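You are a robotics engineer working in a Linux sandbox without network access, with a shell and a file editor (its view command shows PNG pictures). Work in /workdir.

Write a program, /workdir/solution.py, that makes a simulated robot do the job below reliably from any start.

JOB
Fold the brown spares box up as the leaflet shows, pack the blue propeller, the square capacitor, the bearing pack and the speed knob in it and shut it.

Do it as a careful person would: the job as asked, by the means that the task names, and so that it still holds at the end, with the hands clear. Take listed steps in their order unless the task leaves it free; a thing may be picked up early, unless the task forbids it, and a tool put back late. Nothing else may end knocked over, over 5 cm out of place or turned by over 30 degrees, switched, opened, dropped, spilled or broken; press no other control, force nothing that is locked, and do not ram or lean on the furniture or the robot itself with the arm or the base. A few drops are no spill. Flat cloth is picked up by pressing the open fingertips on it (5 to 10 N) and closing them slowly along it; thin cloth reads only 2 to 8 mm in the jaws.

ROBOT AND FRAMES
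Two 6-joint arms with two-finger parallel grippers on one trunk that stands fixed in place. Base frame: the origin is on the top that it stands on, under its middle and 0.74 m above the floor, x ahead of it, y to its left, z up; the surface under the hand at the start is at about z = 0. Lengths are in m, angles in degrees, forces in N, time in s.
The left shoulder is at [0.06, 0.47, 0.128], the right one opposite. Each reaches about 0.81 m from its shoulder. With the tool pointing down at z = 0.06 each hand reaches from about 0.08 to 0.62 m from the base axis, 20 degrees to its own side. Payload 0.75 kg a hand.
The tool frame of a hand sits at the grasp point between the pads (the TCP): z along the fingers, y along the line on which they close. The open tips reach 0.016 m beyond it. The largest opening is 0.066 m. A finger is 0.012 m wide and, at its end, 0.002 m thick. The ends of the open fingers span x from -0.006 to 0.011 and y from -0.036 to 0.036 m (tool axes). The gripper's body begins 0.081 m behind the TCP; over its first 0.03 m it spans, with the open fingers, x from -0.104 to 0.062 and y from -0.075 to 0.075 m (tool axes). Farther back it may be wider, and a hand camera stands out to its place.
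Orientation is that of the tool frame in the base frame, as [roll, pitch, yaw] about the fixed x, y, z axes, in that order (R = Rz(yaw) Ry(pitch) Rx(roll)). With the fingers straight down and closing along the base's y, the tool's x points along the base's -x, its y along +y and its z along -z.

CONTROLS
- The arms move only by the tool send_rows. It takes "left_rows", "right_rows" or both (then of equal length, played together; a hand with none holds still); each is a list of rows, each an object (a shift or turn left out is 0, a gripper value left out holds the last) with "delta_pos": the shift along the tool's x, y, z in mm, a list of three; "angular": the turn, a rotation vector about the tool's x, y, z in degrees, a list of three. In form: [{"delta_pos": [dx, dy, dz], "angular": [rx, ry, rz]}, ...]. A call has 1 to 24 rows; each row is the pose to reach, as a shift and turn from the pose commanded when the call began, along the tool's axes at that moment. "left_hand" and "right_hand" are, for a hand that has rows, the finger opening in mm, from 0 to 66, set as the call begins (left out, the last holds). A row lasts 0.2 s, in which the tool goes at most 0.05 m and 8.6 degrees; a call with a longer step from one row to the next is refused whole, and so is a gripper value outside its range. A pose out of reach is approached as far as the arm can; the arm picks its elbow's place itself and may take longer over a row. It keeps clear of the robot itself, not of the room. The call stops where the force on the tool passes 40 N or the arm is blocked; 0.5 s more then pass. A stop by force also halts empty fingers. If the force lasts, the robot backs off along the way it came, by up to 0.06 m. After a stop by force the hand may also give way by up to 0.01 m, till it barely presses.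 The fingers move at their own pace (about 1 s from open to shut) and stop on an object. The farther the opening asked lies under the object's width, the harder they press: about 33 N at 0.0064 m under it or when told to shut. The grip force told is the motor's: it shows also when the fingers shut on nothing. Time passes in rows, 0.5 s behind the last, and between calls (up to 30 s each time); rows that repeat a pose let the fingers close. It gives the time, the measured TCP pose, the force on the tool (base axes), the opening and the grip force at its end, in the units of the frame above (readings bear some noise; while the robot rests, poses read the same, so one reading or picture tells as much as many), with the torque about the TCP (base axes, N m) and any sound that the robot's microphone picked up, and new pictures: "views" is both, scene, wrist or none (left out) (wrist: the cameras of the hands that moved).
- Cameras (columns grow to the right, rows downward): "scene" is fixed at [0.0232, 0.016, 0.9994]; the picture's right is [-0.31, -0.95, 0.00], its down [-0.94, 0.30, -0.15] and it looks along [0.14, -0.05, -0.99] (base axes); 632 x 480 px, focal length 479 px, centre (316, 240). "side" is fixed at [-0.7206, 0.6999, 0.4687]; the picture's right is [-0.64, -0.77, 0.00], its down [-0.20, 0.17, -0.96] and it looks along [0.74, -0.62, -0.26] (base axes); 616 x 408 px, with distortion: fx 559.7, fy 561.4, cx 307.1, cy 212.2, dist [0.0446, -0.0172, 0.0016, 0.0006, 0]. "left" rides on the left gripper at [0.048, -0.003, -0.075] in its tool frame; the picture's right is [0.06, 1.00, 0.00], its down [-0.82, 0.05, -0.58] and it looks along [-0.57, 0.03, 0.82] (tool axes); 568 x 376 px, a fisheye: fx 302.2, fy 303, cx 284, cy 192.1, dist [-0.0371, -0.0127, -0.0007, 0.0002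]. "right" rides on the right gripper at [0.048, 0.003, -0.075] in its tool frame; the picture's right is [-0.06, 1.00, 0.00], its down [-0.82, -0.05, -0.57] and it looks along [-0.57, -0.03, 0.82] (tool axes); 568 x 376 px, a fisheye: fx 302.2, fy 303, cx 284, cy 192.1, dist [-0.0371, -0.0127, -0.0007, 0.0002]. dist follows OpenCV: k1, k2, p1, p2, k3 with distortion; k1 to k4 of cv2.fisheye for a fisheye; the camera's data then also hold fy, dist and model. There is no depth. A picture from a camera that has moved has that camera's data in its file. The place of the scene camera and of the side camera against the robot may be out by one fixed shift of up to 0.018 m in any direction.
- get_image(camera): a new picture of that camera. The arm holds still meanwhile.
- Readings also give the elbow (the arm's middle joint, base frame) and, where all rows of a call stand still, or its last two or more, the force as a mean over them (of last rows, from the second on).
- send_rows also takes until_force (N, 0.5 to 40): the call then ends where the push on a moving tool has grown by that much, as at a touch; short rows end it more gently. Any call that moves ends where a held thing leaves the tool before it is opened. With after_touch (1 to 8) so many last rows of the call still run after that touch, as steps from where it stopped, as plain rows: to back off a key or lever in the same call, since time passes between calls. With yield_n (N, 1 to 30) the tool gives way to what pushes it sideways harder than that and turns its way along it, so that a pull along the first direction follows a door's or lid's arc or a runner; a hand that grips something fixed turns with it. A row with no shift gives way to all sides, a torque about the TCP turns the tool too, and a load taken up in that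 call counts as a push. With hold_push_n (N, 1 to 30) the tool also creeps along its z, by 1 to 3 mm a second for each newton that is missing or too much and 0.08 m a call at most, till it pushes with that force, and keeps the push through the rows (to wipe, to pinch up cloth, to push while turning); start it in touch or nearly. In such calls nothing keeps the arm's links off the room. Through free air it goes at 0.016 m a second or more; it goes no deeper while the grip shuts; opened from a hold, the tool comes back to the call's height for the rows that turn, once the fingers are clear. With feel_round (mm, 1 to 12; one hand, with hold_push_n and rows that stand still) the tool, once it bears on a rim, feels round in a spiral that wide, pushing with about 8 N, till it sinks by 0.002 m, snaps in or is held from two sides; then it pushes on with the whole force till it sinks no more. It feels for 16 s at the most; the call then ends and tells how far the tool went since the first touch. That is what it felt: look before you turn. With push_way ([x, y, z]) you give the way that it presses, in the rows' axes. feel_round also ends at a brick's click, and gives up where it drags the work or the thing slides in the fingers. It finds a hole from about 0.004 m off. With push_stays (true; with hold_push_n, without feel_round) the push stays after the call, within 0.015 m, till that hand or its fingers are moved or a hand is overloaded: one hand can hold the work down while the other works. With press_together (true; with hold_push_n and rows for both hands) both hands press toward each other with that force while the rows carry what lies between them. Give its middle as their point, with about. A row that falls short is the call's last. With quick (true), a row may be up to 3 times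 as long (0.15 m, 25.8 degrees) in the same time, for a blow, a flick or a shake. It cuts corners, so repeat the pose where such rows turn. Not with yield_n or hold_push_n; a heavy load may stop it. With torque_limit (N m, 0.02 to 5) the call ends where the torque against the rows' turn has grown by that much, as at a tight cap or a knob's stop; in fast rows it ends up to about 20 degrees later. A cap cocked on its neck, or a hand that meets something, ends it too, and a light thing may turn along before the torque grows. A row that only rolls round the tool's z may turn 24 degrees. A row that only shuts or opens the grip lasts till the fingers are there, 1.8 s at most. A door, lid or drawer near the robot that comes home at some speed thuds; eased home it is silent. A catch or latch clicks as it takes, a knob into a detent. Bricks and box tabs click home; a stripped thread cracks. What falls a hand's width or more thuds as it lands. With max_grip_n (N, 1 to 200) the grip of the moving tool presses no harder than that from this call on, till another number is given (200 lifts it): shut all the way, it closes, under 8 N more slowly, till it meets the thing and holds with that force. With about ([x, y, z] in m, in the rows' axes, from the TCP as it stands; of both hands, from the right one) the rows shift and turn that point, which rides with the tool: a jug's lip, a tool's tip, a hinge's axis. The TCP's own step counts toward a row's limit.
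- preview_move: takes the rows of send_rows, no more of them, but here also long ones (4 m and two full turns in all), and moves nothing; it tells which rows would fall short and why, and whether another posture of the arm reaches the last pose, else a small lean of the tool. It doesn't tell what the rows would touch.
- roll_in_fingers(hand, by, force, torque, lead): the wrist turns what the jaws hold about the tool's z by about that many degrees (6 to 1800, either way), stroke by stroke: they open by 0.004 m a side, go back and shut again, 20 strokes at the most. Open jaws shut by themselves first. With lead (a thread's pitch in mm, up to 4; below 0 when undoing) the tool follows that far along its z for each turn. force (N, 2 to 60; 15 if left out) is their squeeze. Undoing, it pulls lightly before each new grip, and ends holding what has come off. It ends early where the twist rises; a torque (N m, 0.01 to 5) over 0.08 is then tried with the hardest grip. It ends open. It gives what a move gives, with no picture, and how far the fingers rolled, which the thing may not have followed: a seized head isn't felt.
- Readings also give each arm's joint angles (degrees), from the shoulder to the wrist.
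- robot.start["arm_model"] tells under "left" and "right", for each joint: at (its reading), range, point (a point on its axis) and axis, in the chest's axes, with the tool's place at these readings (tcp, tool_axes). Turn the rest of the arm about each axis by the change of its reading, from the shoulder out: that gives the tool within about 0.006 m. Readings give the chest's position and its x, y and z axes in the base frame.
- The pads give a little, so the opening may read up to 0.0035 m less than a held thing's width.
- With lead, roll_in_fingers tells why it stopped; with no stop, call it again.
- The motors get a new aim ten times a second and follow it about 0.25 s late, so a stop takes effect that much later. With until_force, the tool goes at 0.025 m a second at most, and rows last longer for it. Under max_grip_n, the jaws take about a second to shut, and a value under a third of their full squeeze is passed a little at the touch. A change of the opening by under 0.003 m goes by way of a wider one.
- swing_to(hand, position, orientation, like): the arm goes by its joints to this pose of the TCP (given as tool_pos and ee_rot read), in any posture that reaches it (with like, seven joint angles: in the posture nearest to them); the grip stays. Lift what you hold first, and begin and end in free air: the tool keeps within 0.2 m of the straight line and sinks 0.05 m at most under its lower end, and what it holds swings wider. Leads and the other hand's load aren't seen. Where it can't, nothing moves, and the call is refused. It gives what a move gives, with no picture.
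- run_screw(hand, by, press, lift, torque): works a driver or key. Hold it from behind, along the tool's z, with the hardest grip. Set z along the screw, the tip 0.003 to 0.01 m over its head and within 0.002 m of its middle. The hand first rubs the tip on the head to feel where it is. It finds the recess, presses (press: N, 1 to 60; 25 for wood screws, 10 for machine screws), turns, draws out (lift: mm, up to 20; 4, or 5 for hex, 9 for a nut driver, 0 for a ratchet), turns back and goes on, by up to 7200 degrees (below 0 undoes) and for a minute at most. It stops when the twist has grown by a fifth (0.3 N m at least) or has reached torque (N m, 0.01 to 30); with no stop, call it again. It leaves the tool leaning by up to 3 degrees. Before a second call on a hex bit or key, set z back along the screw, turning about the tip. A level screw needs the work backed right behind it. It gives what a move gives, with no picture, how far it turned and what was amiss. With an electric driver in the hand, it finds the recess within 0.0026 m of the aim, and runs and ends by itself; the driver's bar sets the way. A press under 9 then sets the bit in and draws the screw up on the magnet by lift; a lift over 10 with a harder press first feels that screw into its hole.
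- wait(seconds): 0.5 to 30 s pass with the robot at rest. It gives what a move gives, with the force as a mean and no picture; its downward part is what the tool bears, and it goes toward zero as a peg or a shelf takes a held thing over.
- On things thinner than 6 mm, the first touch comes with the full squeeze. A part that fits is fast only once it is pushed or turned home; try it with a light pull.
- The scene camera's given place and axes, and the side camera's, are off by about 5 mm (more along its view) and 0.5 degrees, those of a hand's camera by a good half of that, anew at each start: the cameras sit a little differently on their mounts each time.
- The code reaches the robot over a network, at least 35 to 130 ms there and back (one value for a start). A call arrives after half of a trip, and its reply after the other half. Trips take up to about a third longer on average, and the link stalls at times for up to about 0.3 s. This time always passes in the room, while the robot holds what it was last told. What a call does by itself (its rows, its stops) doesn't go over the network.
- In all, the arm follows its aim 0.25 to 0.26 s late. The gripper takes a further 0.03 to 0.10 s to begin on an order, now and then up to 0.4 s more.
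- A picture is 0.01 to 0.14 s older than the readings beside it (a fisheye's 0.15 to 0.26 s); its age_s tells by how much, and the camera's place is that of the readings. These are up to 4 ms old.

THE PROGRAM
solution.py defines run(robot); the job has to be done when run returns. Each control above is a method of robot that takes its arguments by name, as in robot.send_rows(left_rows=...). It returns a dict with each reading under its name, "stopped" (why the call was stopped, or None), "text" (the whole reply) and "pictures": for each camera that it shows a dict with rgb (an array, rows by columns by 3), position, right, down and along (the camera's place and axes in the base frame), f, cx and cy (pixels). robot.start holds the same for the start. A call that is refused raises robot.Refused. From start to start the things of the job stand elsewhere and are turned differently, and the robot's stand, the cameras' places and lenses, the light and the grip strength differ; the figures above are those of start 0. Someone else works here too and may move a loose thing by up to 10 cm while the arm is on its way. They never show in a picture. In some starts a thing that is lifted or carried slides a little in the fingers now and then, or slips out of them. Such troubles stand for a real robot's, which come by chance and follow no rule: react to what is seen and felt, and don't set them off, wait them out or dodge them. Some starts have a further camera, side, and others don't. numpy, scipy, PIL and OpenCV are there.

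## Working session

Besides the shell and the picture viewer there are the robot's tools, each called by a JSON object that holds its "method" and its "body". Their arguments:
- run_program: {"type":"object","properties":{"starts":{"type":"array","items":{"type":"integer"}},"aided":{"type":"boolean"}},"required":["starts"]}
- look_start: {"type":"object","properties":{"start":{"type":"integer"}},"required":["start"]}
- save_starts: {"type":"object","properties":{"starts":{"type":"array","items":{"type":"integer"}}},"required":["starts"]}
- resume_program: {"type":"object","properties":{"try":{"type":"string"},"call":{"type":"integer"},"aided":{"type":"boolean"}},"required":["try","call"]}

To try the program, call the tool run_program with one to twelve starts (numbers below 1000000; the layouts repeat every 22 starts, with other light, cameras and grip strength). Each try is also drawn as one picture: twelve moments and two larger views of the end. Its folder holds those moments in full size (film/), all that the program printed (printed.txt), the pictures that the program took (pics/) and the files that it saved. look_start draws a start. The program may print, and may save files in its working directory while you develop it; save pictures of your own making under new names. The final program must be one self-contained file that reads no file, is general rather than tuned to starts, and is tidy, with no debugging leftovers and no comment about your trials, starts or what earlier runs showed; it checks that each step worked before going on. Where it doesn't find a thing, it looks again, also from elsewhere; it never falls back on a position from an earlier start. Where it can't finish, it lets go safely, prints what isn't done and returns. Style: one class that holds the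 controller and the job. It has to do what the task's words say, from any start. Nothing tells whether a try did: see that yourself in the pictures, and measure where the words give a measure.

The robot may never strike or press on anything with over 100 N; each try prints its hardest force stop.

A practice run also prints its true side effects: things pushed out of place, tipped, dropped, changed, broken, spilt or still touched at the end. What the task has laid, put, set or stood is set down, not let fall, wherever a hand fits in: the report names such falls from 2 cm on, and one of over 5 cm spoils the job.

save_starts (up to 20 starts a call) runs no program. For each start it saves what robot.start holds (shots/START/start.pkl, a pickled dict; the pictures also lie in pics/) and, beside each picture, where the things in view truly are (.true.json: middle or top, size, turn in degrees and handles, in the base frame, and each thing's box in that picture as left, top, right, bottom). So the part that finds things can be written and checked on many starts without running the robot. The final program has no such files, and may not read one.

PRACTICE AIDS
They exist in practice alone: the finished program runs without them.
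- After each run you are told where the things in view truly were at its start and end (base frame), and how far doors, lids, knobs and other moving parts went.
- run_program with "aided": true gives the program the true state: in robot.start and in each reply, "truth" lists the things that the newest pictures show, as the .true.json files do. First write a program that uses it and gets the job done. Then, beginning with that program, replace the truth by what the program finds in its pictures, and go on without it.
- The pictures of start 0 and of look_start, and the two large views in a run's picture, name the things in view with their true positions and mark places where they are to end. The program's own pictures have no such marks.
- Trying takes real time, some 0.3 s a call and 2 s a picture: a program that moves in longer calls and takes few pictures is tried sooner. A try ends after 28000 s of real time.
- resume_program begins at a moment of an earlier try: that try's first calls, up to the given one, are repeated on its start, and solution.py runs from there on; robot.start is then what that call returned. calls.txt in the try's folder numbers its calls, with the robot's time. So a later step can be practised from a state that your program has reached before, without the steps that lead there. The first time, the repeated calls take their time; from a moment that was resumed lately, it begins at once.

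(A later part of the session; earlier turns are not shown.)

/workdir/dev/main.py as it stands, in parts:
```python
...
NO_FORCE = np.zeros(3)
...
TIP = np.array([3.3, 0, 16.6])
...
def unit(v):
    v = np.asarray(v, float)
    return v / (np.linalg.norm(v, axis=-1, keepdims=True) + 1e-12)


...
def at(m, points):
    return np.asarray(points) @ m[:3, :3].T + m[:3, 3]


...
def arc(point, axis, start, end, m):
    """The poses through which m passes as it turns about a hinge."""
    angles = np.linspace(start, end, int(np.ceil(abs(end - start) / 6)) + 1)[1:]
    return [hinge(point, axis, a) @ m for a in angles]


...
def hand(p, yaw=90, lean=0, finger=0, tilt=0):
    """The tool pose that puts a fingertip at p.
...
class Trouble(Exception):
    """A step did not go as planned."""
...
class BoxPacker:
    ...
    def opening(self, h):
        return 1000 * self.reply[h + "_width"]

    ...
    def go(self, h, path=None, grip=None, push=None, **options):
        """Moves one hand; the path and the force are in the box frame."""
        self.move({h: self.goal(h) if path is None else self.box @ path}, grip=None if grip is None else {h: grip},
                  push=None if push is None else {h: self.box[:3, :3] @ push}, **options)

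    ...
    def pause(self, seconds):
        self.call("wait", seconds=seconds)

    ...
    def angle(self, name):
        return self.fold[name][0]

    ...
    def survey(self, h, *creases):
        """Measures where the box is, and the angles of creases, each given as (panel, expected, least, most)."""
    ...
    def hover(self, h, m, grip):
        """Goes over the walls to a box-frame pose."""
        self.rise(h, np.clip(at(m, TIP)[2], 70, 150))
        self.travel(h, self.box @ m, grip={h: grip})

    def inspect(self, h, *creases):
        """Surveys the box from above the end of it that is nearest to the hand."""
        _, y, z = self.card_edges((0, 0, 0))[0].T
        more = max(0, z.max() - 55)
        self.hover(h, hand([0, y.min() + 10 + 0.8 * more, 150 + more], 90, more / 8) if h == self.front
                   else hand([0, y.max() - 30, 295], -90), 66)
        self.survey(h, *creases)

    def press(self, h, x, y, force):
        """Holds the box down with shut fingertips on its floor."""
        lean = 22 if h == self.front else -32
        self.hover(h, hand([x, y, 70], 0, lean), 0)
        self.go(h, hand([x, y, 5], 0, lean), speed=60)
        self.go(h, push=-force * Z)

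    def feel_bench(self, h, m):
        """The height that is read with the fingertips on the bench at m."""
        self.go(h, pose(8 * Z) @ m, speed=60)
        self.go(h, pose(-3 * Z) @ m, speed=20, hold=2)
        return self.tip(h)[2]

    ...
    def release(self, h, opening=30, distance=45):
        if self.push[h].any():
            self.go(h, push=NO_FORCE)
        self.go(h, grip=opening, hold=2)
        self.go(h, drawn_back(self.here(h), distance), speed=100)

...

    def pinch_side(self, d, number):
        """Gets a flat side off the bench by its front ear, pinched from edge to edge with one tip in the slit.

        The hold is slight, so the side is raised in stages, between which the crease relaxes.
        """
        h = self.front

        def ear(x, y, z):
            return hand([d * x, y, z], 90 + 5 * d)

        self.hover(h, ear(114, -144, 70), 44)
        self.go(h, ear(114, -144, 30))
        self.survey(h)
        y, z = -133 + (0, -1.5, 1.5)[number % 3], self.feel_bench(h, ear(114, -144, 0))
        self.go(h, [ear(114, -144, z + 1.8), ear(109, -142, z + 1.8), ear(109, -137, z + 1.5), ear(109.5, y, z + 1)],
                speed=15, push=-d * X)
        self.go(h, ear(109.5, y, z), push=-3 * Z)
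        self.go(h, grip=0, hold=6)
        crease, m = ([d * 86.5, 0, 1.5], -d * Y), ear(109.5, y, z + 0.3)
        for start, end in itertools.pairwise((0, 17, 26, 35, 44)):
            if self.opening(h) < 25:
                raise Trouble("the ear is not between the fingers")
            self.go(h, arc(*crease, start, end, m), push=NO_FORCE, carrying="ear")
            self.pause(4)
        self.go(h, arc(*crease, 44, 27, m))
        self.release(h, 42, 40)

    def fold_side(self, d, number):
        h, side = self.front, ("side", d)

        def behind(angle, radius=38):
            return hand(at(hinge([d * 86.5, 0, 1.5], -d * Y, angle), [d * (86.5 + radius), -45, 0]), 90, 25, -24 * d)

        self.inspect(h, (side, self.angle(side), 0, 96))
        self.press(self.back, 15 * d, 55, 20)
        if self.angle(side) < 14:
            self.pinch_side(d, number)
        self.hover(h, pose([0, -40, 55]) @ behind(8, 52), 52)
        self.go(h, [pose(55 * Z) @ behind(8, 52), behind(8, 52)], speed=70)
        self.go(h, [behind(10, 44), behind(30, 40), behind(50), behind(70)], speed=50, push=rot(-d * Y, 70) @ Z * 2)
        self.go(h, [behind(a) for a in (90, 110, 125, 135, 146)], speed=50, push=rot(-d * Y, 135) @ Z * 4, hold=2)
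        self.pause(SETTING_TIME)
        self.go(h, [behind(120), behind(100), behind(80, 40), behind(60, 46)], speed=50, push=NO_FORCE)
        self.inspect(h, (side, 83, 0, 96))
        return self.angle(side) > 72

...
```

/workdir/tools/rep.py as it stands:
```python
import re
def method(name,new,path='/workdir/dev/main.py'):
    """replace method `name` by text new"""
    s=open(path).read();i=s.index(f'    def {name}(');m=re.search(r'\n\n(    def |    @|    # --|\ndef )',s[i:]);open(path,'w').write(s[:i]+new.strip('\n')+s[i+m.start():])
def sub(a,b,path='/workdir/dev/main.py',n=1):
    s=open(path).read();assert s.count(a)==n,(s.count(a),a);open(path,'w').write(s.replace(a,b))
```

{"method": "resume_program", "body": {"try": "125_start195", "call": 287, "aided": true}}

```text
start 195: the program ran to its end; ended at 509 s after 82 calls; force stops 0; side effects: spares box is still touched; picture: runs/127_start195/film.png
truly, at the start (base frame, m): brown spares box middle [0.171, -0.1, 0.002], turned 157.0 degrees; blue propeller middle [0.342, 0.261, 0.01], turned 103.0 degrees; brown spares box inside top [0.171, -0.101, 0.003], turned 157.0 degrees; square capacitor middle [0.369, 0.151, 0.009], turned -81.0 degrees; bearing pack middle [0.066, 0.211, 0.009], turned -20.0 degrees; speed knob middle [0.152, 0.255, 0.009], turned 121.0 degrees; leaflet middle [0.461, -0.124, 0.133], turned -97.0 degrees; brown spares box left front ear middle [0.315, -0.047, 0.002], turned to -0.0 degrees (shut 90.0, open 0.0); brown spares box left side middle [0.273, -0.144, 0.002], turned to 0.0 degrees (shut 90.0, open 0.0); brown spares box wall top middle [0.224, 0.02, 0.002], turned to -0.0 degrees (shut 90.0, open 0.0); brown spares box inner wall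 middle [0.234, 0.045, 0.002], turned to 0.0 degrees (shut 90.0, open 0.0); brown spares box front wall middle [0.213, -0.005, 0.002], turned to -0.0 degrees (shut 90.0, open 0.0); brown spares box left back ear middle [0.232, -0.238, 0.002], turned to 0.0 degrees (shut 90.0, open 0.0); brown spares box right front ear middle [0.112, 0.041, 0.002], turned to -0.0 degrees (shut 90.0, open 0.0); marker pen middle [0.53, 0.4, 0.009], turned -78.0 degrees; brown spares box back wall middle [0.13, -0.194, 0.002], turned to -0.0 degrees (shut 90.0, open 0.0)
truly, at the end (base frame, m): brown spares box middle [0.188, 0.04, 0.001], turned 177.0 degrees; blue propeller middle [0.344, 0.298, 0.01], turned 114.0 degrees; brown spares box inside top [0.188, 0.039, 0.003], turned 177.0 degrees; square capacitor middle [0.266, 0.301, 0.009], turned -83.0 degrees; bearing pack middle [0.177, 0.314, 0.009], turned -20.0 degrees; speed knob middle [0.065, 0.272, 0.009], turned 122.0 degrees; brown spares box back wall middle [0.183, -0.063, 0.002], turned to 0.2 degrees (shut 90.0, open 0.0); brown spares box right front ear middle [0.085, 0.151, 0.011], turned to 1.3 degrees (shut 90.0, open 0.0); brown spares box wall top middle [0.195, 0.171, 0.002], turned to -0.1 degrees (shut 90.0, open 0.0); brown spares box right back ear middle [0.074, -0.057, 0.011], turned to 0.3 degrees (shut 90.0, open 0.0); brown spares box inner wall middle [0.197, 0.198, 0.002], turned to 0.2 degrees (shut 90.0, open 0.0); brown spares box front wall middle [0.194, 0.143, 0.002], turned to -0.0 degrees (shut 90.0, open 0.0); brown spares box right side middle [0.079, 0.046, 0.011], turned to 22.3 degrees (shut 90.0, open 0.0); brown spares box left back ear middle [0.292, -0.068, 0.007], turned to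 0.2 degrees (shut 90.0, open 0.0); brown spares box lid middle [0.177, -0.161, 0.002], turned to -0.2 degrees (shut 90.0, open 0.0); brown spares box left side middle [0.298, 0.034, 0.007], turned to 12.6 degrees (shut 90.0, open 0.0)
truly, parts that move: brown spares box left front ear turns from 90 (shut) to 0 (open) degrees: -0 at the start, -0.1 to 2.2 on the way, 0.4 at the end; brown spares box left side turns from 90 (shut) to 0 (open) degrees: 0 at the start, 0 to 30.4 on the way, 12.6 at the end; brown spares box wall top turns from 90 (shut) to 0 (open) degrees: -0 at the start, -0.2 to -0 on the way, -0.1 at the end; brown spares box inner wall turns from 90 (shut) to 0 (open) degrees: 0 at the start, 0 to 0.3 on the way, 0.2 at the end; brown spares box front wall turns from 90 (shut) to 0 (open) degrees: -0 at the start, -0.1 to 0.9 on the way, -0 at the end; brown spares box left back ear turns from 90 (shut) to 0 (open) degrees: 0 at the start, 0 to 0.2 on the way, 0.2 at the end; brown spares box right front ear turns from 90 (shut) to 0 (open) degrees: -0 at the start, -0 to 3.8 on the way, 1.3 at the end; brown spares box back wall turns from 90 (shut) to 0 (open) degrees: -0 at the start, -0 to 0.2 on the way, 0.2 at the end
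```

```bash
cd /workdir && cat runs/127*/out.txt | cut -c1-200; tools/m "3,2,load='125_start193',extra=pinch3(10,y=-132,fz=-1,st=(0,18,22,26,31,37,44),T=4)"
```

```text
292 survey [97 97] err [0.7 2.6 0.9] 
   TEXT 321 ['stopped in row 3 (left hand): the held thing left the tool; the commanded pose is now the ']  [0.5, -0.9, 0.1] [-1.0, -3.4, 4.7]
RES d1 tip[ 108.7 -131.2    0.2] w38.0 G22.0 pushed[ 108.6 -131.5    0.2] w38.0
    -> w37.7 side 17.9 ear 0.7 d[-0.9  0.6  0.1] box[-0.3  0.2  0. ]
    -> w37.4 side 22.1 ear 1.8 d[-1.5  1.1  1.2] box[-0.5  0.4  0.1]
    -> w37.4 side 25.8 ear 1.7 d[-1.2  1.3  1.3] box[-0.6  0.6  0.2]
    -> w37.4 side 30.4 ear 2.2 d[-1.3  1.6  1.4] box[-0.6  0.8  0.2] SLIP the ear has slipped out [] rest 12.6
330 survey [76 96] err [0.9 2.6 0.9] fS=13
RES d-1 tip[-108.8 -131.3    0.3] w38.0 G22.0 pushed[-109.1 -131.     0.4] w38.0
    -> w37.2 side 17.5 ear 1.8 d[0.6 1.5 1.4] box[ 0.5  0.9 -0. ]
    -> w37.2 side 21.6 ear 1.8 d[1.  1.9 1.3] box[ 0.7  1.  -0.1]
    -> w37.2 side 25.4 ear 2.1 d[1.3 2.3 1.3] box[ 0.9  1.3 -0.2]
    -> w37.2 side 30.3 ear 2.2 d[1.4 2.6 1.5] box[ 1.   1.5 -0.2]
    -> w37.2 side 36.0 ear 2.9 d[2.1 2.7 1.7] box[ 1.1  1.6 -0.2]
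    -> w37.2 side 43.3 ear 3.8 d[2.6 2.7 2.2] box[ 1.2  1.8 -0.3] rest 22.3
```

{"method": "resume_program", "body": {"try": "125_start193", "call": 288, "aided": true}}

```text
start 193: the program ran to its end; ended at 513 s after 79 calls; force stops 0; side effects: spares box is still touched; picture: runs/128_start193/film.png
truly, at the start (base frame, m): brown spares box middle [0.211, -0.105, 0.002], turned 172.0 degrees; blue propeller middle [0.131, 0.176, 0.01], turned -124.0 degrees; brown spares box inside top [0.211, -0.106, 0.003], turned 172.0 degrees; square capacitor middle [0.067, 0.334, 0.009], turned 177.0 degrees; bearing pack middle [0.029, 0.096, 0.009], turned -82.0 degrees; speed knob middle [0.234, 0.317, 0.009], turned 130.0 degrees; brown spares box wall top middle [0.228, 0.025, 0.002], turned to -0.0 degrees (shut 90.0, open 0.0); brown spares box inner wall middle [0.232, 0.052, 0.002], turned to 0.0 degrees (shut 90.0, open 0.0); brown spares box front wall middle [0.225, -0.002, 0.002], turned to -0.0 degrees (shut 90.0, open 0.0); brown spares box left front ear middle [0.335, -0.015, 0.002], turned to -0.0 degrees (shut 90.0, open 0.0); brown spares box left side middle [0.321, -0.119, 0.002], turned to 0.0 degrees (shut 90.0, open 0.0); brown spares box right front ear middle [0.116, 0.014, 0.002], turned to -0.0 degrees (shut 90.0, open 0.0); brown spares box right side middle [0.101, -0.09, 0.002], turned to 0.0 degrees (shut 90.0, open 0.0); leaflet middle [0.491, -0.162, 0.133], turned -87.0 degrees; brown spares box back wall middle [0.197, -0.207, 0.002], turned to -0.0 degrees (shut 90.0, open 0.0); brown spares box left back ear middle [0.307, -0.221, 0.002], turned to 0.0 degrees (shut 90.0, open 0.0)
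truly, at the end (base frame, m): brown spares box middle [0.182, 0.034, 0.001], turned 175.0 degrees; blue propeller middle [0.319, 0.3, 0.01], turned -122.0 degrees; brown spares box inside top [0.182, 0.033, 0.003], turned 175.0 degrees; square capacitor middle [0.067, 0.334, 0.009], turned 177.0 degrees; bearing pack middle [0.177, 0.306, 0.009], turned -140.0 degrees; speed knob middle [0.234, 0.317, 0.009], turned 130.0 degrees; brown spares box back wall middle [0.174, -0.069, 0.001], turned to 0.2 degrees (shut 90.0, open 0.0); brown spares box right front ear middle [0.082, 0.148, 0.011], turned to 1.3 degrees (shut 90.0, open 0.0); brown spares box wall top middle [0.192, 0.165, 0.002], turned to -0.1 degrees (shut 90.0, open 0.0); brown spares box inner wall middle [0.194, 0.192, 0.002], turned to 0.2 degrees (shut 90.0, open 0.0); brown spares box front wall middle [0.19, 0.137, 0.002], turned to -0.0 degrees (shut 90.0, open 0.0); brown spares box right back ear middle [0.065, -0.059, 0.011], turned to 0.2 degrees (shut 90.0, open 0.0); brown spares box right side middle [0.073, 0.043, 0.011], turned to 22.4 degrees (shut 90.0, open 0.0); brown spares box left back ear middle [0.284, -0.077, 0.006], turned to 0.1 degrees (shut 90.0, open 0.0); brown spares box left side middle [0.292, 0.026, 0.006], turned to 9.8 degrees (shut 90.0, open 0.0); brown spares box lid middle [0.166, -0.166, 0.002], turned to -0.2 degrees (shut 90.0, open 0.0)
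truly, parts that move: brown spares box wall top turns from 90 (shut) to 0 (open) degrees: -0 at the start, -0.1 to -0 on the way, -0.1 at the end; brown spares box inner wall turns from 90 (shut) to 0 (open) degrees: 0 at the start, 0 to 0.2 on the way, 0.2 at the end; brown spares box front wall turns from 90 (shut) to 0 (open) degrees: -0 at the start, -0.1 to 1.1 on the way, -0 at the end; brown spares box left front ear turns from 90 (shut) to 0 (open) degrees: -0 at the start, -0 to 2.5 on the way, 0.7 at the end; brown spares box left side turns from 90 (shut) to 0 (open) degrees: 0 at the start, 0 to 25.9 on the way, 9.8 at the end; brown spares box right front ear turns from 90 (shut) to 0 (open) degrees: -0 at the start, -0 to 4.4 on the way, 1.3 at the end; brown spares box right side turns from 90 (shut) to 0 (open) degrees: 0 at the start, 0 to 43.4 on the way, 22.4 at the end; brown spares box back wall turns from 90 (shut) to 0 (open) degrees: -0 at the start, -0 to 0.2 on the way, 0.2 at the end
```

```bash
cd /workdir && cp dev/main_v9.py solution.py; cat runs/128*/out.txt | cut -c1-200
```

```text
293 survey [97 96] err [ 4.6 -4.  -0.8] 
   TEXT 319 ['stopped in row 3 (left hand): the held thing left the tool; the commanded pose is now the ']  [-0.6, 2.2, -0.7] [-1.2, -1.1, 2.5]
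RES d1 tip[ 108.8 -130.6    0.2] w37.9 G21.2 pushed[ 108.8 -130.5    0.4] w37.9
    -> w37.6 side 17.9 ear 1.2 d[-0.8  1.6  1.2] box[-0.8  0.5 -0.1]
    -> w37.6 side 21.7 ear 1.6 d[-0.8  2.   1.5] box[-0.8  0.6 -0.1]
    -> w37.6 side 25.9 ear 2.5 d[-1.4  2.5  2.2] box[-0.9  0.7 -0. ] SLIP the ear has slipped out [] rest 9.8
328 survey [88 95] err [ 5.2 -3.9 -0.7] fS=10
RES d-1 tip[-110.1 -129.9   -0. ] w37.8 G20.4 pushed[-109.9 -129.9   -0. ] w37.8
    -> w37.0 side 17.5 ear 1.5 d[-0.3  2.   0.9] box[-0.4  0.2 -0.4]
    -> w37.0 side 21.5 ear 2.5 d[0.3 2.4 1.6] box[-0.2  0.5 -0.5]
    -> w37.0 side 25.6 ear 2.7 d[0.5 2.6 2. ] box[-0.   0.7 -0.5]
    -> w37.0 side 30.3 ear 2.8 d[0.6 2.9 1.7] box[ 0.1  0.8 -0.5]
    -> w37.0 side 36.6 ear 4.0 d[1.3 2.9 2.6] box[ 0.2  1.  -0.6]
    -> w37.0 side 43.4 ear 4.4 d[1.9 2.9 2.4] box[ 0.3  1.1 -0.6] rest 22.4
```

```bash
cd /workdir; tools/m "3,2,load='125_start193',extra=pinch3(10,y=-132.5,fz=-3.5,lift=0,st=(0,18,22,26,31,37,44),T=4,tries=2)"
```

```text
(no output)
```

{"method": "resume_program", "body": {"try": "125_start193", "call": 288, "aided": true}}

```text
start 193: the program ran to its end; ended at 513 s after 79 calls; force stops 0; side effects: spares box is still touched; picture: runs/129_start193/film.png
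truly, at the start (base frame, m): brown spares box middle [0.211, -0.105, 0.002], turned 172.0 degrees; blue propeller middle [0.131, 0.176, 0.01], turned -124.0 degrees; brown spares box inside top [0.211, -0.106, 0.003], turned 172.0 degrees; square capacitor middle [0.067, 0.334, 0.009], turned 177.0 degrees; bearing pack middle [0.029, 0.096, 0.009], turned -82.0 degrees; speed knob middle [0.234, 0.317, 0.009], turned 130.0 degrees; brown spares box wall top middle [0.228, 0.025, 0.002], turned to -0.0 degrees (shut 90.0, open 0.0); brown spares box inner wall middle [0.232, 0.052, 0.002], turned to 0.0 degrees (shut 90.0, open 0.0); brown spares box front wall middle [0.225, -0.002, 0.002], turned to -0.0 degrees (shut 90.0, open 0.0); brown spares box left front ear middle [0.335, -0.015, 0.002], turned to -0.0 degrees (shut 90.0, open 0.0); brown spares box left side middle [0.321, -0.119, 0.002], turned to 0.0 degrees (shut 90.0, open 0.0); brown spares box right front ear middle [0.116, 0.014, 0.002], turned to -0.0 degrees (shut 90.0, open 0.0); brown spares box right side middle [0.101, -0.09, 0.002], turned to 0.0 degrees (shut 90.0, open 0.0); leaflet middle [0.491, -0.162, 0.133], turned -87.0 degrees; brown spares box back wall middle [0.197, -0.207, 0.002], turned to -0.0 degrees (shut 90.0, open 0.0); brown spares box left back ear middle [0.307, -0.221, 0.002], turned to 0.0 degrees (shut 90.0, open 0.0)
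truly, at the end (base frame, m): brown spares box middle [0.181, 0.034, 0.001], turned 177.0 degrees; blue propeller middle [0.319, 0.3, 0.01], turned -122.0 degrees; brown spares box inside top [0.181, 0.033, 0.003], turned 177.0 degrees; square capacitor middle [0.067, 0.334, 0.009], turned 177.0 degrees; bearing pack middle [0.177, 0.306, 0.009], turned -140.0 degrees; speed knob middle [0.234, 0.317, 0.009], turned 130.0 degrees; brown spares box back wall middle [0.175, -0.069, 0.002], turned to 0.2 degrees (shut 90.0, open 0.0); brown spares box right front ear middle [0.079, 0.145, 0.011], turned to 1.3 degrees (shut 90.0, open 0.0); brown spares box wall top middle [0.188, 0.165, 0.002], turned to 0.0 degrees (shut 90.0, open 0.0); brown spares box right back ear middle [0.067, -0.062, 0.011], turned to 0.2 degrees (shut 90.0, open 0.0); brown spares box inner wall middle [0.19, 0.192, 0.002], turned to 0.2 degrees (shut 90.0, open 0.0); brown spares box front wall middle [0.187, 0.138, 0.002], turned to -0.0 degrees (shut 90.0, open 0.0); brown spares box right side middle [0.072, 0.041, 0.011], turned to 22.1 degrees (shut 90.0, open 0.0); brown spares box left back ear middle [0.285, -0.074, 0.005], turned to 0.1 degrees (shut 90.0, open 0.0); brown spares box lid middle [0.17, -0.167, 0.002], turned to -0.2 degrees (shut 90.0, open 0.0); brown spares box left side middle [0.291, 0.028, 0.005], turned to 9.2 degrees (shut 90.0, open 0.0)
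truly, parts that move: brown spares box wall top turns from 90 (shut) to 0 (open) degrees: -0 at the start, -0.1 to 0.1 on the way, 0 at the end; brown spares box inner wall turns from 90 (shut) to 0 (open) degrees: 0 at the start, 0 to 0.2 on the way, 0.2 at the end; brown spares box front wall turns from 90 (shut) to 0 (open) degrees: -0 at the start, -0.1 to 0.7 on the way, -0 at the end; brown spares box left front ear turns from 90 (shut) to 0 (open) degrees: -0 at the start, -0.4 to 1.1 on the way, 0.9 at the end; brown spares box left side turns from 90 (shut) to 0 (open) degrees: 0 at the start, 0 to 24.8 on the way, 9.2 at the end; brown spares box right front ear turns from 90 (shut) to 0 (open) degrees: -0 at the start, -0 to 2.9 on the way, 1.3 at the end; brown spares box right side turns from 90 (shut) to 0 (open) degrees: 0 at the start, 0 to 43 on the way, 22.1 at the end; brown spares box back wall turns from 90 (shut) to 0 (open) degrees: -0 at the start, -0 to 0.2 on the way, 0.2 at the end
```

```bash
cd /workdir && cat runs/129*/out.txt | cut -c1-200; tools/m "3,2,load='125_start193',extra=pinch3(15,y=-132.5,hx=-30,fz=-4,lift=0,st=(0,18,22,26,31,37,44),T=4,tries=2)"
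```

```text
293 survey [97 96] err [ 4.6 -4.1 -0.8] 
   TEXT 319 ['stopped in row 3 (left hand): the held thing left the tool; the commanded pose is now the ']  [-1.6, 1.5, -1.0] [-1.6, -1.9, 2.7]
RES d1 tip[ 108.7 -131.4    0.1] w37.4 G20.7 pushed[ 108.7 -131.2    0.2] w37.4
    -> w37.2 side 17.3 ear 0.0 d[-0.7  1.5 -0.1] box[-0.6  0.2 -0.1]
    -> w37.0 side 20.8 ear 0.2 d[-0.7  1.4 -0. ] box[-0.7  0.4 -0.1]
    -> w37.0 side 24.8 ear 1.1 d[-1.2  1.8  0.7] box[-1.   0.5 -0.1] SLIP the ear has slipped out [] rest 9.2
328 survey [91 96] err [ 5.3 -4.1 -0.7] fS=9
RES d-1 tip[-110.6 -130.1    0.1] w37.6 G21.6 pushed[-110.4 -130.1    0.1] w37.6
    -> w36.9 side 17.6 ear 1.0 d[-0.5  2.   0.7] box[-0.2  0.2 -0.4]
    -> w36.9 side 21.5 ear 1.0 d[-0.4  2.5  0.4] box[ 0.1  0.4 -0.6]
    -> w36.9 side 25.3 ear 1.7 d[-0.   2.7  1.2] box[ 0.3  0.5 -0.6]
    -> w36.9 side 30.2 ear 1.5 d[-0.   2.8  0.6] box[ 0.4  0.6 -0.6]
    -> w36.9 side 36.2 ear 2.1 d[0.3 3.  1.4] box[ 0.5  0.9 -0.6]
    -> w36.9 side 43.0 ear 2.9 d[1.1 3.  1.5] box[ 0.6  1.  -0.6] rest 22.1
```

{"method": "resume_program", "body": {"try": "125_start193", "call": 288, "aided": true}}

```text
start 193: the program ran to its end; ended at 531 s after 88 calls; force stops 0; side effects: spares box is still touched; picture: runs/130_start193/film.png
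truly, at the start (base frame, m): brown spares box middle [0.211, -0.105, 0.002], turned 172.0 degrees; blue propeller middle [0.131, 0.176, 0.01], turned -124.0 degrees; brown spares box inside top [0.211, -0.106, 0.003], turned 172.0 degrees; square capacitor middle [0.067, 0.334, 0.009], turned 177.0 degrees; bearing pack middle [0.029, 0.096, 0.009], turned -82.0 degrees; speed knob middle [0.234, 0.317, 0.009], turned 130.0 degrees; brown spares box wall top middle [0.228, 0.025, 0.002], turned to -0.0 degrees (shut 90.0, open 0.0); brown spares box inner wall middle [0.232, 0.052, 0.002], turned to 0.0 degrees (shut 90.0, open 0.0); brown spares box front wall middle [0.225, -0.002, 0.002], turned to -0.0 degrees (shut 90.0, open 0.0); brown spares box left front ear middle [0.335, -0.015, 0.002], turned to -0.0 degrees (shut 90.0, open 0.0); brown spares box left side middle [0.321, -0.119, 0.002], turned to 0.0 degrees (shut 90.0, open 0.0); brown spares box right front ear middle [0.116, 0.014, 0.002], turned to -0.0 degrees (shut 90.0, open 0.0); brown spares box right side middle [0.101, -0.09, 0.002], turned to 0.0 degrees (shut 90.0, open 0.0); leaflet middle [0.491, -0.162, 0.133], turned -87.0 degrees; brown spares box back wall middle [0.197, -0.207, 0.002], turned to -0.0 degrees (shut 90.0, open 0.0); brown spares box left back ear middle [0.307, -0.221, 0.002], turned to 0.0 degrees (shut 90.0, open 0.0)
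truly, at the end (base frame, m): brown spares box middle [0.181, 0.031, 0.001], turned 176.0 degrees; blue propeller middle [0.319, 0.3, 0.01], turned -122.0 degrees; brown spares box inside top [0.181, 0.029, 0.003], turned 176.0 degrees; square capacitor middle [0.067, 0.334, 0.009], turned 177.0 degrees; bearing pack middle [0.177, 0.306, 0.009], turned -140.0 degrees; speed knob middle [0.234, 0.317, 0.009], turned 130.0 degrees; brown spares box back wall middle [0.174, -0.072, 0.002], turned to 0.3 degrees (shut 90.0, open 0.0); brown spares box right front ear middle [0.08, 0.143, 0.011], turned to 1.2 degrees (shut 90.0, open 0.0); brown spares box left back ear middle [0.283, -0.079, 0.01], turned to 0.1 degrees (shut 90.0, open 0.0); brown spares box left side middle [0.29, 0.023, 0.011], turned to 22.0 degrees (shut 90.0, open 0.0); brown spares box wall top middle [0.19, 0.161, 0.002], turned to -0.1 degrees (shut 90.0, open 0.0); brown spares box inner wall middle [0.192, 0.188, 0.002], turned to 0.2 degrees (shut 90.0, open 0.0); brown spares box front wall middle [0.188, 0.134, 0.002], turned to -0.0 degrees (shut 90.0, open 0.0); brown spares box lid middle [0.168, -0.17, 0.002], turned to -0.3 degrees (shut 90.0, open 0.0); brown spares box right side middle [0.073, 0.038, 0.011], turned to 22.5 degrees (shut 90.0, open 0.0); brown spares box right back ear middle [0.066, -0.064, 0.011], turned to 0.2 degrees (shut 90.0, open 0.0)
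truly, parts that move: brown spares box wall top turns from 90 (shut) to 0 (open) degrees: -0 at the start, -0.1 to -0 on the way, -0.1 at the end; brown spares box inner wall turns from 90 (shut) to 0 (open) degrees: 0 at the start, 0 to 0.2 on the way, 0.2 at the end; brown spares box front wall turns from 90 (shut) to 0 (open) degrees: -0 at the start, -0.1 to 0.1 on the way, -0 at the end; brown spares box left front ear turns from 90 (shut) to 0 (open) degrees: -0 at the start, -0.1 to 4.2 on the way, 1.3 at the end; brown spares box left side turns from 90 (shut) to 0 (open) degrees: 0 at the start, 0 to 42.8 on the way, 22 at the end; brown spares box right front ear turns from 90 (shut) to 0 (open) degrees: -0 at the start, -0.1 to 7 on the way, 1.2 at the end; brown spares box right side turns from 90 (shut) to 0 (open) degrees: 0 at the start, 0 to 43.4 on the way, 22.5 at the end; brown spares box back wall turns from 90 (shut) to 0 (open) degrees: -0 at the start, -0 to 0.4 on the way, 0.3 at the end
```

```bash
cd /workdir && cp dev/main_v9.py solution.py; cat runs/130*/out.txt | cut -c1-200
```

```text
293 survey [97 96] err [ 4.7 -4.1 -0.8] 
324 LOW True [ -19.1 -107.9   32.5] ['']
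RES d1 tip[ 108.5 -131.5    0.1] w37.4 G20.6 pushed[ 108.4 -131.1    0.4] w37.4
    -> w37.4 side 17.5 ear 0.2 d[-1.5  2.7  0. ] box[-1.5  0.9 -0.1]
    -> w37.4 side 21.8 ear 1.4 d[-2.5  3.1  1.5] box[-2.1  1.2 -0. ]
    -> w37.4 side 25.8 ear 2.1 d[-2.7  3.9  2.1] box[-2.4  1.6  0. ]
    -> w37.4 side 30.5 ear 2.6 d[-2.9  4.5  2. ] box[-2.9  1.8  0.2]
    -> w37.4 side 35.9 ear 3.9 d[-3.5  4.6  2.6] box[-2.9  2.   0.2]
    -> w37.4 side 42.8 ear 4.2 d[-3.9  5.3  2.4] box[-3.1  2.1  0.3] rest 22.1
337 survey [80 97] err [ 5.4 -3.8 -0.7] fS=22
RES d-1 tip[-110.1 -130.1   -0. ] w37.5 G20.9 pushed[-110.  -130.1   -0. ] w37.4
    -> w37.0 side 17.8 ear 2.0 d[0.7 3.6 1.5] box[ 0.6  1.4 -0.6]
    -> w37.0 side 21.6 ear 2.8 d[1.4 4.2 2.1] box[ 1.4  2.2 -0.6]
    -> w37.0 side 25.3 ear 3.2 d[2.2 4.9 2. ] box[ 2.   2.5 -0.7]
    -> w36.9 side 30.4 ear 4.4 d[3.1 5.2 2.8] box[ 2.3  2.9 -0.8]
    -> w36.9 side 36.4 ear 5.2 d[3.8 5.5 3.5] box[ 2.5  3.1 -0.9]
    -> w36.9 side 43.4 ear 7.0 d[5.5 5.7 4.3] box[ 2.7  3.4 -0.9] rest 22.5
```

```bash
cd /workdir; sed -n '/== 2/,$p' runs/125_start195/out.txt | grep -v "pinch_side:10[45]\|bench z\|anchor" | cut -c1-190 | tail -42
```

```text
423 survey [94 97] err [0.3 2.9 0.9] 
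437 pinch_side:1060 tip [ 108.6 -132.8    6.3] d [-0.1  0.2 -1.1] w 36.7 F7 err [0.4 2.9 0.9] fS=14
440 paused tip [ 108.6 -132.9    6.8] d [-0.2  0.1 -0.5] w 36.7 F7 err [0.4 2.9 0.8] 
   TEXT 441 ['stopped in row 3 (left hand): the held thing left the tool; the commanded pose is now the '] fold_sides:1102/fold_side:1074/pinch_side:1060 [-2.0, 3.6, -0.6] [-0.8, -0.4, 3.1]
Trying again, because the ear has slipped out [fold_sides:1102/fold_side:1074/pinch_side:1060].
455 survey [97 97] side1~-0 err [0.4 2.7 0.8] fS=0
467 survey [94 97] err [0.3 2.9 0.8] 
481 pinch_side:1060 tip [ 108.1 -133.     6.6] d [-0.6  1.5 -0.8] w 36.4 F8 err [0.4 2.9 0.8] fS=14
484 paused tip [ 108.2 -132.9    6.8] d [-0.5  1.6 -0.7] w 36.4 F8 err [0.4 2.9 0.8] 
   TEXT 485 ['stopped in row 3 (left hand): the held thing left the tool; the commanded pose is now the '] fold_sides:1102/fold_side:1074/pinch_side:1060 [-2.7, 2.9, 0.4] [-0.3, -2.7, 2.6]
Trying again, because the ear has slipped out [fold_sides:1102/fold_side:1074/pinch_side:1060].
499 survey [97 97] side1~-0 err [0.7 2.6 0.9] fS=0
511 survey [94 97] err [0.1 2.9 0.9] 
525 pinch_side:1060 tip [ 109.1 -132.     6.7] d [ 0.4 -0.5 -0.7] w 36.9 F7 err [0.  2.7 0.7] fS=14
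528 paused tip [ 109.1 -132.1    7.1] d [ 0.3 -0.6 -0.2] w 36.9 F8 err [0.  2.7 0.7] 
   TEXT 529 ['stopped in row 3 (left hand): the held thing left the tool; the commanded pose is now the '] fold_sides:1102/fold_side:1074/pinch_side:1060 [-2.6, 4.0, 0.5] [-0.6, -1.8, 3.1]
Trying again, because the ear has slipped out [fold_sides:1102/fold_side:1074/pinch_side:1060].
543 survey [97 97] side1~-0 err [0.6 3.  0.9] fS=0
555 survey [94 97] err [-0.1  2.9  0.9] 
569 pinch_side:1060 tip [ 109.  -133.3    6.2] d [ 0.2 -0.3 -1.1] w 36.1 F9 err [-0.4  2.9  0.7] fS=14
572 paused tip [ 109.  -133.2    6.9] d [ 0.2 -0.2 -0.4] w 36.1 F7 err [-0.3  2.9  0.7] 
   TEXT 573 ['stopped in row 3 (left hand): the held thing left the tool; the commanded pose is now the '] fold_sides:1102/fold_side:1074/pinch_side:1060 [-2.4, 4.2, 0.7] [-0.7, -1.9, 3.0]
Trying again, because the ear has slipped out [fold_sides:1102/fold_side:1074/pinch_side:1060].
587 survey [97 97] side1~-0 err [0.4 2.6 0.9] fS=0
599 survey [94 97] err [0.1 2.9 0.9] 
613 pinch_side:1060 tip [ 108.2 -133.7    6.8] d [-0.6  0.8 -0.3] w 35.9 F8 err [0.  2.8 0.8] fS=15
616 paused tip [ 108.2 -133.8    7.2] d [-0.7  0.7  0.1] w 35.6 F7 err [0.  2.8 0.8] 
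   TEXT 617 ['stopped in row 3 (left hand): the held thing left the tool; the commanded pose is now the '] fold_sides:1102/fold_side:1074/pinch_side:1060 [0.3, 0.4, -0.3] [-1.0, -2.9, 4.2]
Trying again, because the ear has slipped out [fold_sides:1102/fold_side:1074/pinch_side:1060].
631 survey [97 97] side1~-0 err [0.5 2.7 0.9] fS=0
643 survey [93 96] err [0.1 3.  0.9] 
657 pinch_side:1060 tip [ 109.  -131.7    6.4] d [ 0.2 -0.2 -1. ] w 36.9 F9 err [-0.2  2.9  0.7] fS=14
660 paused tip [ 108.9 -131.7    7. ] d [ 0.2 -0.2 -0.5] w 36.9 F7 err [-0.2  2.8  0.7] 
   TEXT 661 ['stopped in row 3 (left hand): the held thing left the tool; the commanded pose is now the '] fold_sides:1102/fold_side:1074/pinch_side:1060 [-3.0, 4.6, 0.6] [-0.6, -2.5, 4.2]
Trying again, because the ear has slipped out [fold_sides:1102/fold_side:1074/pinch_side:1060].
675 survey [97 97] side1~0 err [0.5 2.9 0.9] fS=1
687 survey [93 97] err [-0.1  2.9  0.9] 
701 pinch_side:1060 tip [ 108.1 -133.     8.1] d [-0.2  0.  -0.9] w 36.4 F9 err [-0.1  2.9  0.9] fS=15
704 paused tip [ 107.9 -132.9    8.6] d [-0.3  0.1 -0.3] w 36.4 F8 err [-0.   2.8  0.8] 
   TEXT 705 ['stopped in row 3 (left hand): the held thing left the tool; the commanded pose is now the '] fold_sides:1102/fold_side:1074/pinch_side:1060 [-3.3, 4.3, 0.9] [0.3, -3.3, 4.0]
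Trying again, because the ear has slipped out [fold_sides:1102/fold_side:1074/pinch_side:1060].
FAIL @ 713   line 1102, in fold_sides;  line 470, in persist;main.Trouble: a side does not stand up [fold_sides:1102];
```

```bash
cd /workdir; cmp solution.py dev/main_v9.py && cmp dev/main.py dev/main_v9.py && echo same; python3 - <<'E'
import pickle,numpy as np
np.set_printoptions(precision=1,suppress=True)
D=pickle.load(open('/workdir/runs/125_start195/pics.pkl','rb'))
last=None
for p in D['pics']:
    if p['n']>287 and (last is None or abs(p['place']-last).max()>1): print(p['n'],p['place'],p['where'][-50:]);last=p['place']
E
```

```text
same
291 [187.4 -40.9   3.6] _sides:1102/fold_side:1071/inspect:1002/survey:647
338 [189.7 -36.9   5.3] fold_sides:1102/fold_side:1074/pinch_side:1049
376 [192.9 -33.1   7.8] fold_sides:1102/fold_side:1074/pinch_side:1049
419 [195.6 -28.6  10.4] fold_sides:1102/fold_side:1074/pinch_side:1049
463 [197.9 -24.5  12.6] fold_sides:1102/fold_side:1074/pinch_side:1049
507 [200.5 -20.6  15.1] fold_sides:1102/fold_side:1074/pinch_side:1049
551 [202.  -15.9  17.1] fold_sides:1102/fold_side:1074/pinch_side:1049
595 [203.2 -11.8  19.2] fold_sides:1102/fold_side:1074/pinch_side:1049
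639 [205.7  -6.4  21.8] fold_sides:1102/fold_side:1074/pinch_side:1049
683 [207.4  -1.7  24.5] fold_sides:1102/fold_side:1074/pinch_side:1049
```

```bash
cd /workdir && tools/py - <<'E'
from rep import *
method('pinch_side','''    def pinch_side(self, d, number):
        """Gets a flat side off the bench by its front ear, pinched from edge to edge with one tip in the slit.

        The hand pushes toward the holding one, or its outer tip would creep off the ear's bevelled corner.  The hold
        is slight, so the side is raised in stages, between which the crease relaxes.
        """
        h, holder = self.front, np.array([-30 * d, 55, 0])

        def ear(x, y, z):
            return hand([d * x, y, z], 90 + 5 * d)

        self.press(self.back, *holder[:2], 20)
        self.hover(h, ear(114, -144, 70), 44)
        self.go(h, ear(114, -144, 30))
        self.survey(h)
        y, z = -132.5 + (0, 1, -1.5)[number % 3], self.feel_bench(h, ear(114, -144, 0))
        self.go(h, [ear(114, -144, z + 1.8), ear(109, -142, z + 1.8), ear(109, -137, z + 1.5), ear(109.5, y, z + 1)],
                speed=15, push=-d * X)
        crease, m = ([d * 86.5, 0, 1.5], -d * Y), ear(109.5, y, z)
        self.go(h, m, push=-3 * Z)
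        self.go(h, grip=0, hold=6)
        for start, end in itertools.pairwise((0, 18, 22, 26, 31, 37, 44)):
            if self.opening(h) < 25:
                raise Trouble("the ear is not between the fingers")
            self.go(h, push=15 * unit(holder - at(m, TIP)) - 4 * Z)
            self.go(h, arc(*crease, start, end, m), carrying="ear")
            self.pause(3)
        self.go(h, arc(*crease, 44, 27, m), push=NO_FORCE)
        self.release(h, 42, 40)
        self.inspect(h, (("side", d), 22, 0, 96))
        return self.angle(("side", d)) >= 14
''')
sub('''        self.press(self.back, 15 * d, 55, 20)
        if self.angle(side) < 14:
            self.pinch_side(d, number)
''','''        if self.angle(side) < 14 and not self.pinch_side(d, number):
            return False
        self.press(self.back, 15 * d, 55, 20)
''')
E
diff dev/main.py dev/main_v9.py | head -70; tools/m "3,4,load='125_start193'"
```

```text
1041,1042c1041
<         The hand pushes toward the holding one, or its outer tip would creep off the ear's bevelled corner.  The hold
<         is slight, so the side is raised in stages, between which the crease relaxes.
---
>         The hold is slight, so the side is raised in stages, between which the crease relaxes.
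1044c1043
<         h, holder = self.front, np.array([-30 * d, 55, 0])
---
>         h = self.front
1049d1047
<         self.press(self.back, *holder[:2], 20)
1053c1051
<         y, z = -132.5 + (0, 1, -1.5)[number % 3], self.feel_bench(h, ear(114, -144, 0))
---
>         y, z = -133 + (0, -1.5, 1.5)[number % 3], self.feel_bench(h, ear(114, -144, 0))
1056,1057c1054
<         crease, m = ([d * 86.5, 0, 1.5], -d * Y), ear(109.5, y, z)
<         self.go(h, m, push=-3 * Z)
---
>         self.go(h, ear(109.5, y, z), push=-3 * Z)
1059c1056,1057
<         for start, end in itertools.pairwise((0, 18, 22, 26, 31, 37, 44)):
---
>         crease, m = ([d * 86.5, 0, 1.5], -d * Y), ear(109.5, y, z + 0.3)
>         for start, end in itertools.pairwise((0, 17, 26, 35, 44)):
1062,1065c1060,1062
<             self.go(h, push=15 * unit(holder - at(m, TIP)) - 4 * Z)
<             self.go(h, arc(*crease, start, end, m), carrying="ear")
<             self.pause(3)
<         self.go(h, arc(*crease, 44, 27, m), push=NO_FORCE)
---
>             self.go(h, arc(*crease, start, end, m), push=NO_FORCE, carrying="ear")
>             self.pause(4)
>         self.go(h, arc(*crease, 44, 27, m))
1067,1068d1063
<         self.inspect(h, (("side", d), 22, 0, 96))
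<         return self.angle(("side", d)) >= 14
1077,1078d1071
<         if self.angle(side) < 14 and not self.pinch_side(d, number):
<             return False
1079a1073,1074
>         if self.angle(side) < 14:
>             self.pinch_side(d, number)
```

{"method": "resume_program", "body": {"try": "125_start193", "call": 288, "aided": true}}

```text
start 193: the program ran to its end; ended at 694 s after 214 calls; force stops 0; side effects: spares box is still touched; picture: runs/131_start193/film.png
truly, at the start (base frame, m): brown spares box middle [0.211, -0.105, 0.002], turned 172.0 degrees; blue propeller middle [0.131, 0.176, 0.01], turned -124.0 degrees; brown spares box inside top [0.211, -0.106, 0.003], turned 172.0 degrees; square capacitor middle [0.067, 0.334, 0.009], turned 177.0 degrees; bearing pack middle [0.029, 0.096, 0.009], turned -82.0 degrees; speed knob middle [0.234, 0.317, 0.009], turned 130.0 degrees; brown spares box wall top middle [0.228, 0.025, 0.002], turned to -0.0 degrees (shut 90.0, open 0.0); brown spares box inner wall middle [0.232, 0.052, 0.002], turned to 0.0 degrees (shut 90.0, open 0.0); brown spares box front wall middle [0.225, -0.002, 0.002], turned to -0.0 degrees (shut 90.0, open 0.0); brown spares box left front ear middle [0.335, -0.015, 0.002], turned to -0.0 degrees (shut 90.0, open 0.0); brown spares box left side middle [0.321, -0.119, 0.002], turned to 0.0 degrees (shut 90.0, open 0.0); brown spares box right front ear middle [0.116, 0.014, 0.002], turned to -0.0 degrees (shut 90.0, open 0.0); brown spares box right side middle [0.101, -0.09, 0.002], turned to 0.0 degrees (shut 90.0, open 0.0); leaflet middle [0.491, -0.162, 0.133], turned -87.0 degrees; brown spares box back wall middle [0.197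, -0.207, 0.002], turned to -0.0 degrees (shut 90.0, open 0.0); brown spares box left back ear middle [0.307, -0.221, 0.002], turned to 0.0 degrees (shut 90.0, open 0.0)
truly, at the end (base frame, m): brown spares box middle [0.182, 0.032, 0.001], turned 176.0 degrees; blue propeller middle [0.319, 0.3, 0.01], turned -122.0 degrees; brown spares box inside top [0.182, 0.03, 0.003], turned 176.0 degrees; square capacitor middle [0.067, 0.334, 0.009], turned 177.0 degrees; bearing pack middle [0.177, 0.306, 0.009], turned -140.0 degrees; speed knob middle [0.234, 0.317, 0.009], turned 130.0 degrees; brown spares box back wall middle [0.174, -0.071, 0.001], turned to 0.2 degrees (shut 90.0, open 0.0); brown spares box left back ear middle [0.264, -0.078, 0.025], turned to -0.6 degrees (shut 90.0, open 0.0); brown spares box right back ear middle [0.084, -0.064, 0.025], turned to -0.7 degrees (shut 90.0, open 0.0); brown spares box left side middle [0.271, 0.025, 0.025], turned to 82.4 degrees (shut 90.0, open 0.0); brown spares box right side middle [0.093, 0.039, 0.025], turned to 82.6 degrees (shut 90.0, open 0.0); brown spares box lid middle [0.166, -0.169, 0.002], turned to -0.2 degrees (shut 90.0, open 0.0); brown spares box left lid wing middle [0.266, -0.18, 0.002], turned to 0.1 degrees (shut 90.0, open 0.0); brown spares box left front ear middle [0.248, 0.1, 0.029], turned to 94.6 degrees (shut 90.0, open 0.0); brown spares box inner wall middle [0.194, 0.189, 0.002], turned to 0.1 degrees (shut 90.0, open 0.0); brown spares box right lid wing middle [0.066, -0.164, 0.002], turned to 0.3 degrees (shut 90.0, open 0.0)
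truly, parts that move: brown spares box wall top turns from 90 (shut) to 0 (open) degrees: -0 at the start, -0.1 to -0 on the way, -0.1 at the end; brown spares box inner wall turns from 90 (shut) to 0 (open) degrees: 0 at the start, 0 to 0.2 on the way, 0.1 at the end; brown spares box front wall turns from 90 (shut) to 0 (open) degrees: -0 at the start, -0.1 to 0.2 on the way, -0 at the end; brown spares box left front ear turns from 90 (shut) to 0 (open) degrees: -0 at the start, -10 to 159 on the way, 94.6 at the end; brown spares box left side turns from 90 (shut) to 0 (open) degrees: 0 at the start, 0 to 139.4 on the way, 82.4 at the end; brown spares box right front ear turns from 90 (shut) to 0 (open) degrees: -0 at the start, -9.9 to 159 on the way, 94.6 at the end; brown spares box right side turns from 90 (shut) to 0 (open) degrees: 0 at the start, 0 to 139.3 on the way, 82.6 at the end; brown spares box back wall turns from 90 (shut) to 0 (open) degrees: -0 at the start, -0 to 0.3 on the way, 0.2 at the end
```

```bash
cd /workdir && cat runs/131*/out.txt | cut -c1-170; tools/m "3,4,load='125_start195'"
```

```text
293 survey [97 96] side1~-0 err [ 4.7 -3.8 -0.8] 
303 survey [93 96] err [ 4.6 -4.  -0.7] 
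305 bench z -0.6
313 paused tip [ 107.7 -130.6    7. ] d [-1.4  1.9  0.4] w 37.4 F15 err [ 5.7 -4.5 -0.6] fS=17
318 paused tip [ 106.3 -130.3    9.7] d [-2.3  2.2  1.5] w 37.4 F14 err [ 6.3 -4.7 -0.7] fS=21
323 paused tip [ 105.5 -129.6   11.5] d [-2.5  2.9  1.8] w 37.2 F15 err [ 6.8 -4.9 -0.8] fS=25
328 paused tip [ 104.4 -128.9   13.4] d [-2.9  3.6  1.8] w 37.2 F14 err [ 7.  -5.2 -0.9] fFE=3 fS=30
333 paused tip [ 103.  -128.4   15.8] d [-3.1  4.1  2.1] w 37.2 F16 err [ 7.5 -5.4 -0.9] fS=36
334 LOW True [ -19.  -107.9   32.4] ['fold_side:1077', 'pinch_side:1063']
338 paused tip [ 100.8 -127.8   18.2] d [-3.7  4.7  2.2] w 37.2 F17 err [ 7.6 -5.5 -1. ] fS=43
347 survey [96 97] side1~21 err [ 4.8 -4.  -0.8] fS=22
360 paused tip [ 35.6 -44.9  26.2] d [3.8 0.1 2.2] w 52.9 F10 err [ 5.1 -3.9 -0.7] fFE=-10 fS=139 fBE=-10
367 survey [94 97] side1~83 err [ 4.9 -3.9 -0.8] fS=82 fBE=-1
372 survey [95 97] side-1~0 err [ 5.  -4.1 -0.8] 
383 survey [92 96] err [ 4.5 -3.3 -0.8] 
385 bench z 0.7
393 paused tip [-107.3 -129.6    9.6] d [1.4 2.9 1.8] w 37.4 F17 err [ 3.7 -4.  -0.5] nS=18
398 paused tip [-106.2 -129.    11.3] d [1.9 3.5 1.9] w 37.4 F17 err [ 3.  -4.5 -0.4] nFE=3 nS=22
403 paused tip [-104.7 -128.4   13.4] d [2.8 4.1 2.5] w 37.4 F16 err [ 2.5 -4.9 -0.3] nS=26
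408 paused tip [-103.6 -128.2   15.2] d [3.  4.3 2.5] w 37.4 F16 err [ 2.1 -5.2 -0.2] nS=30
413 paused tip [-101.3 -127.6   17.8] d [4.1 4.9 3.1] w 37.2 F16 err [ 1.8 -5.5 -0.2] nS=36
418 paused tip [ -98.7 -127.4   20.2] d [4.9 5.1 3.3] w 37.2 F16 err [ 1.6 -5.6 -0.1] nFE=6 nS=43
427 survey [96 96] side-1~23 err [ 4.8 -4.2 -0.8] nS=22
440 paused tip [-36.1 -41.9  25.6] d [-4.3  3.1  1.6] w 53.6 F11 err [ 4.6 -4.5 -0.9] nFE=-10 nS=139 nBE=-10
447 survey [95 98] side-1~83 err [ 5.  -4.2 -0.8] nS=82 nBE=-1
== 3 fold the sides up @447 t=602 real=170
452 survey [95 98] err [ 4.9 -4.2 -0.8] 
461 card? the ear w 2.1
465 paused tip [ 72.3 -36.4  32.2] d [-0.3 -1.1 -0.8] w 1.9 F5 err [ 5.5 -4.6 -0.5] fFE=159 fS=89
466 card? the ear w 1.9
474 survey [97 98] ear1-1~92 err [ 5.  -4.1 -0.8] fFE=95 fS=82
479 survey [97 98] err [ 4.8 -4.1 -0.8] 
489 card? the ear w 2.1
493 paused tip [-71.4 -36.8  32.8] d [ 1.1 -1.4 -0.2] w 1.9 F6 err [ 4.4 -4.4 -1.1] nFE=159 nS=89
494 card? the ear w 1.9
502 survey [97 98] ear-1-1~92 err [ 5.1 -3.9 -0.7] nS=83
== 4 fold the front ears in @502 t=694 real=239
```

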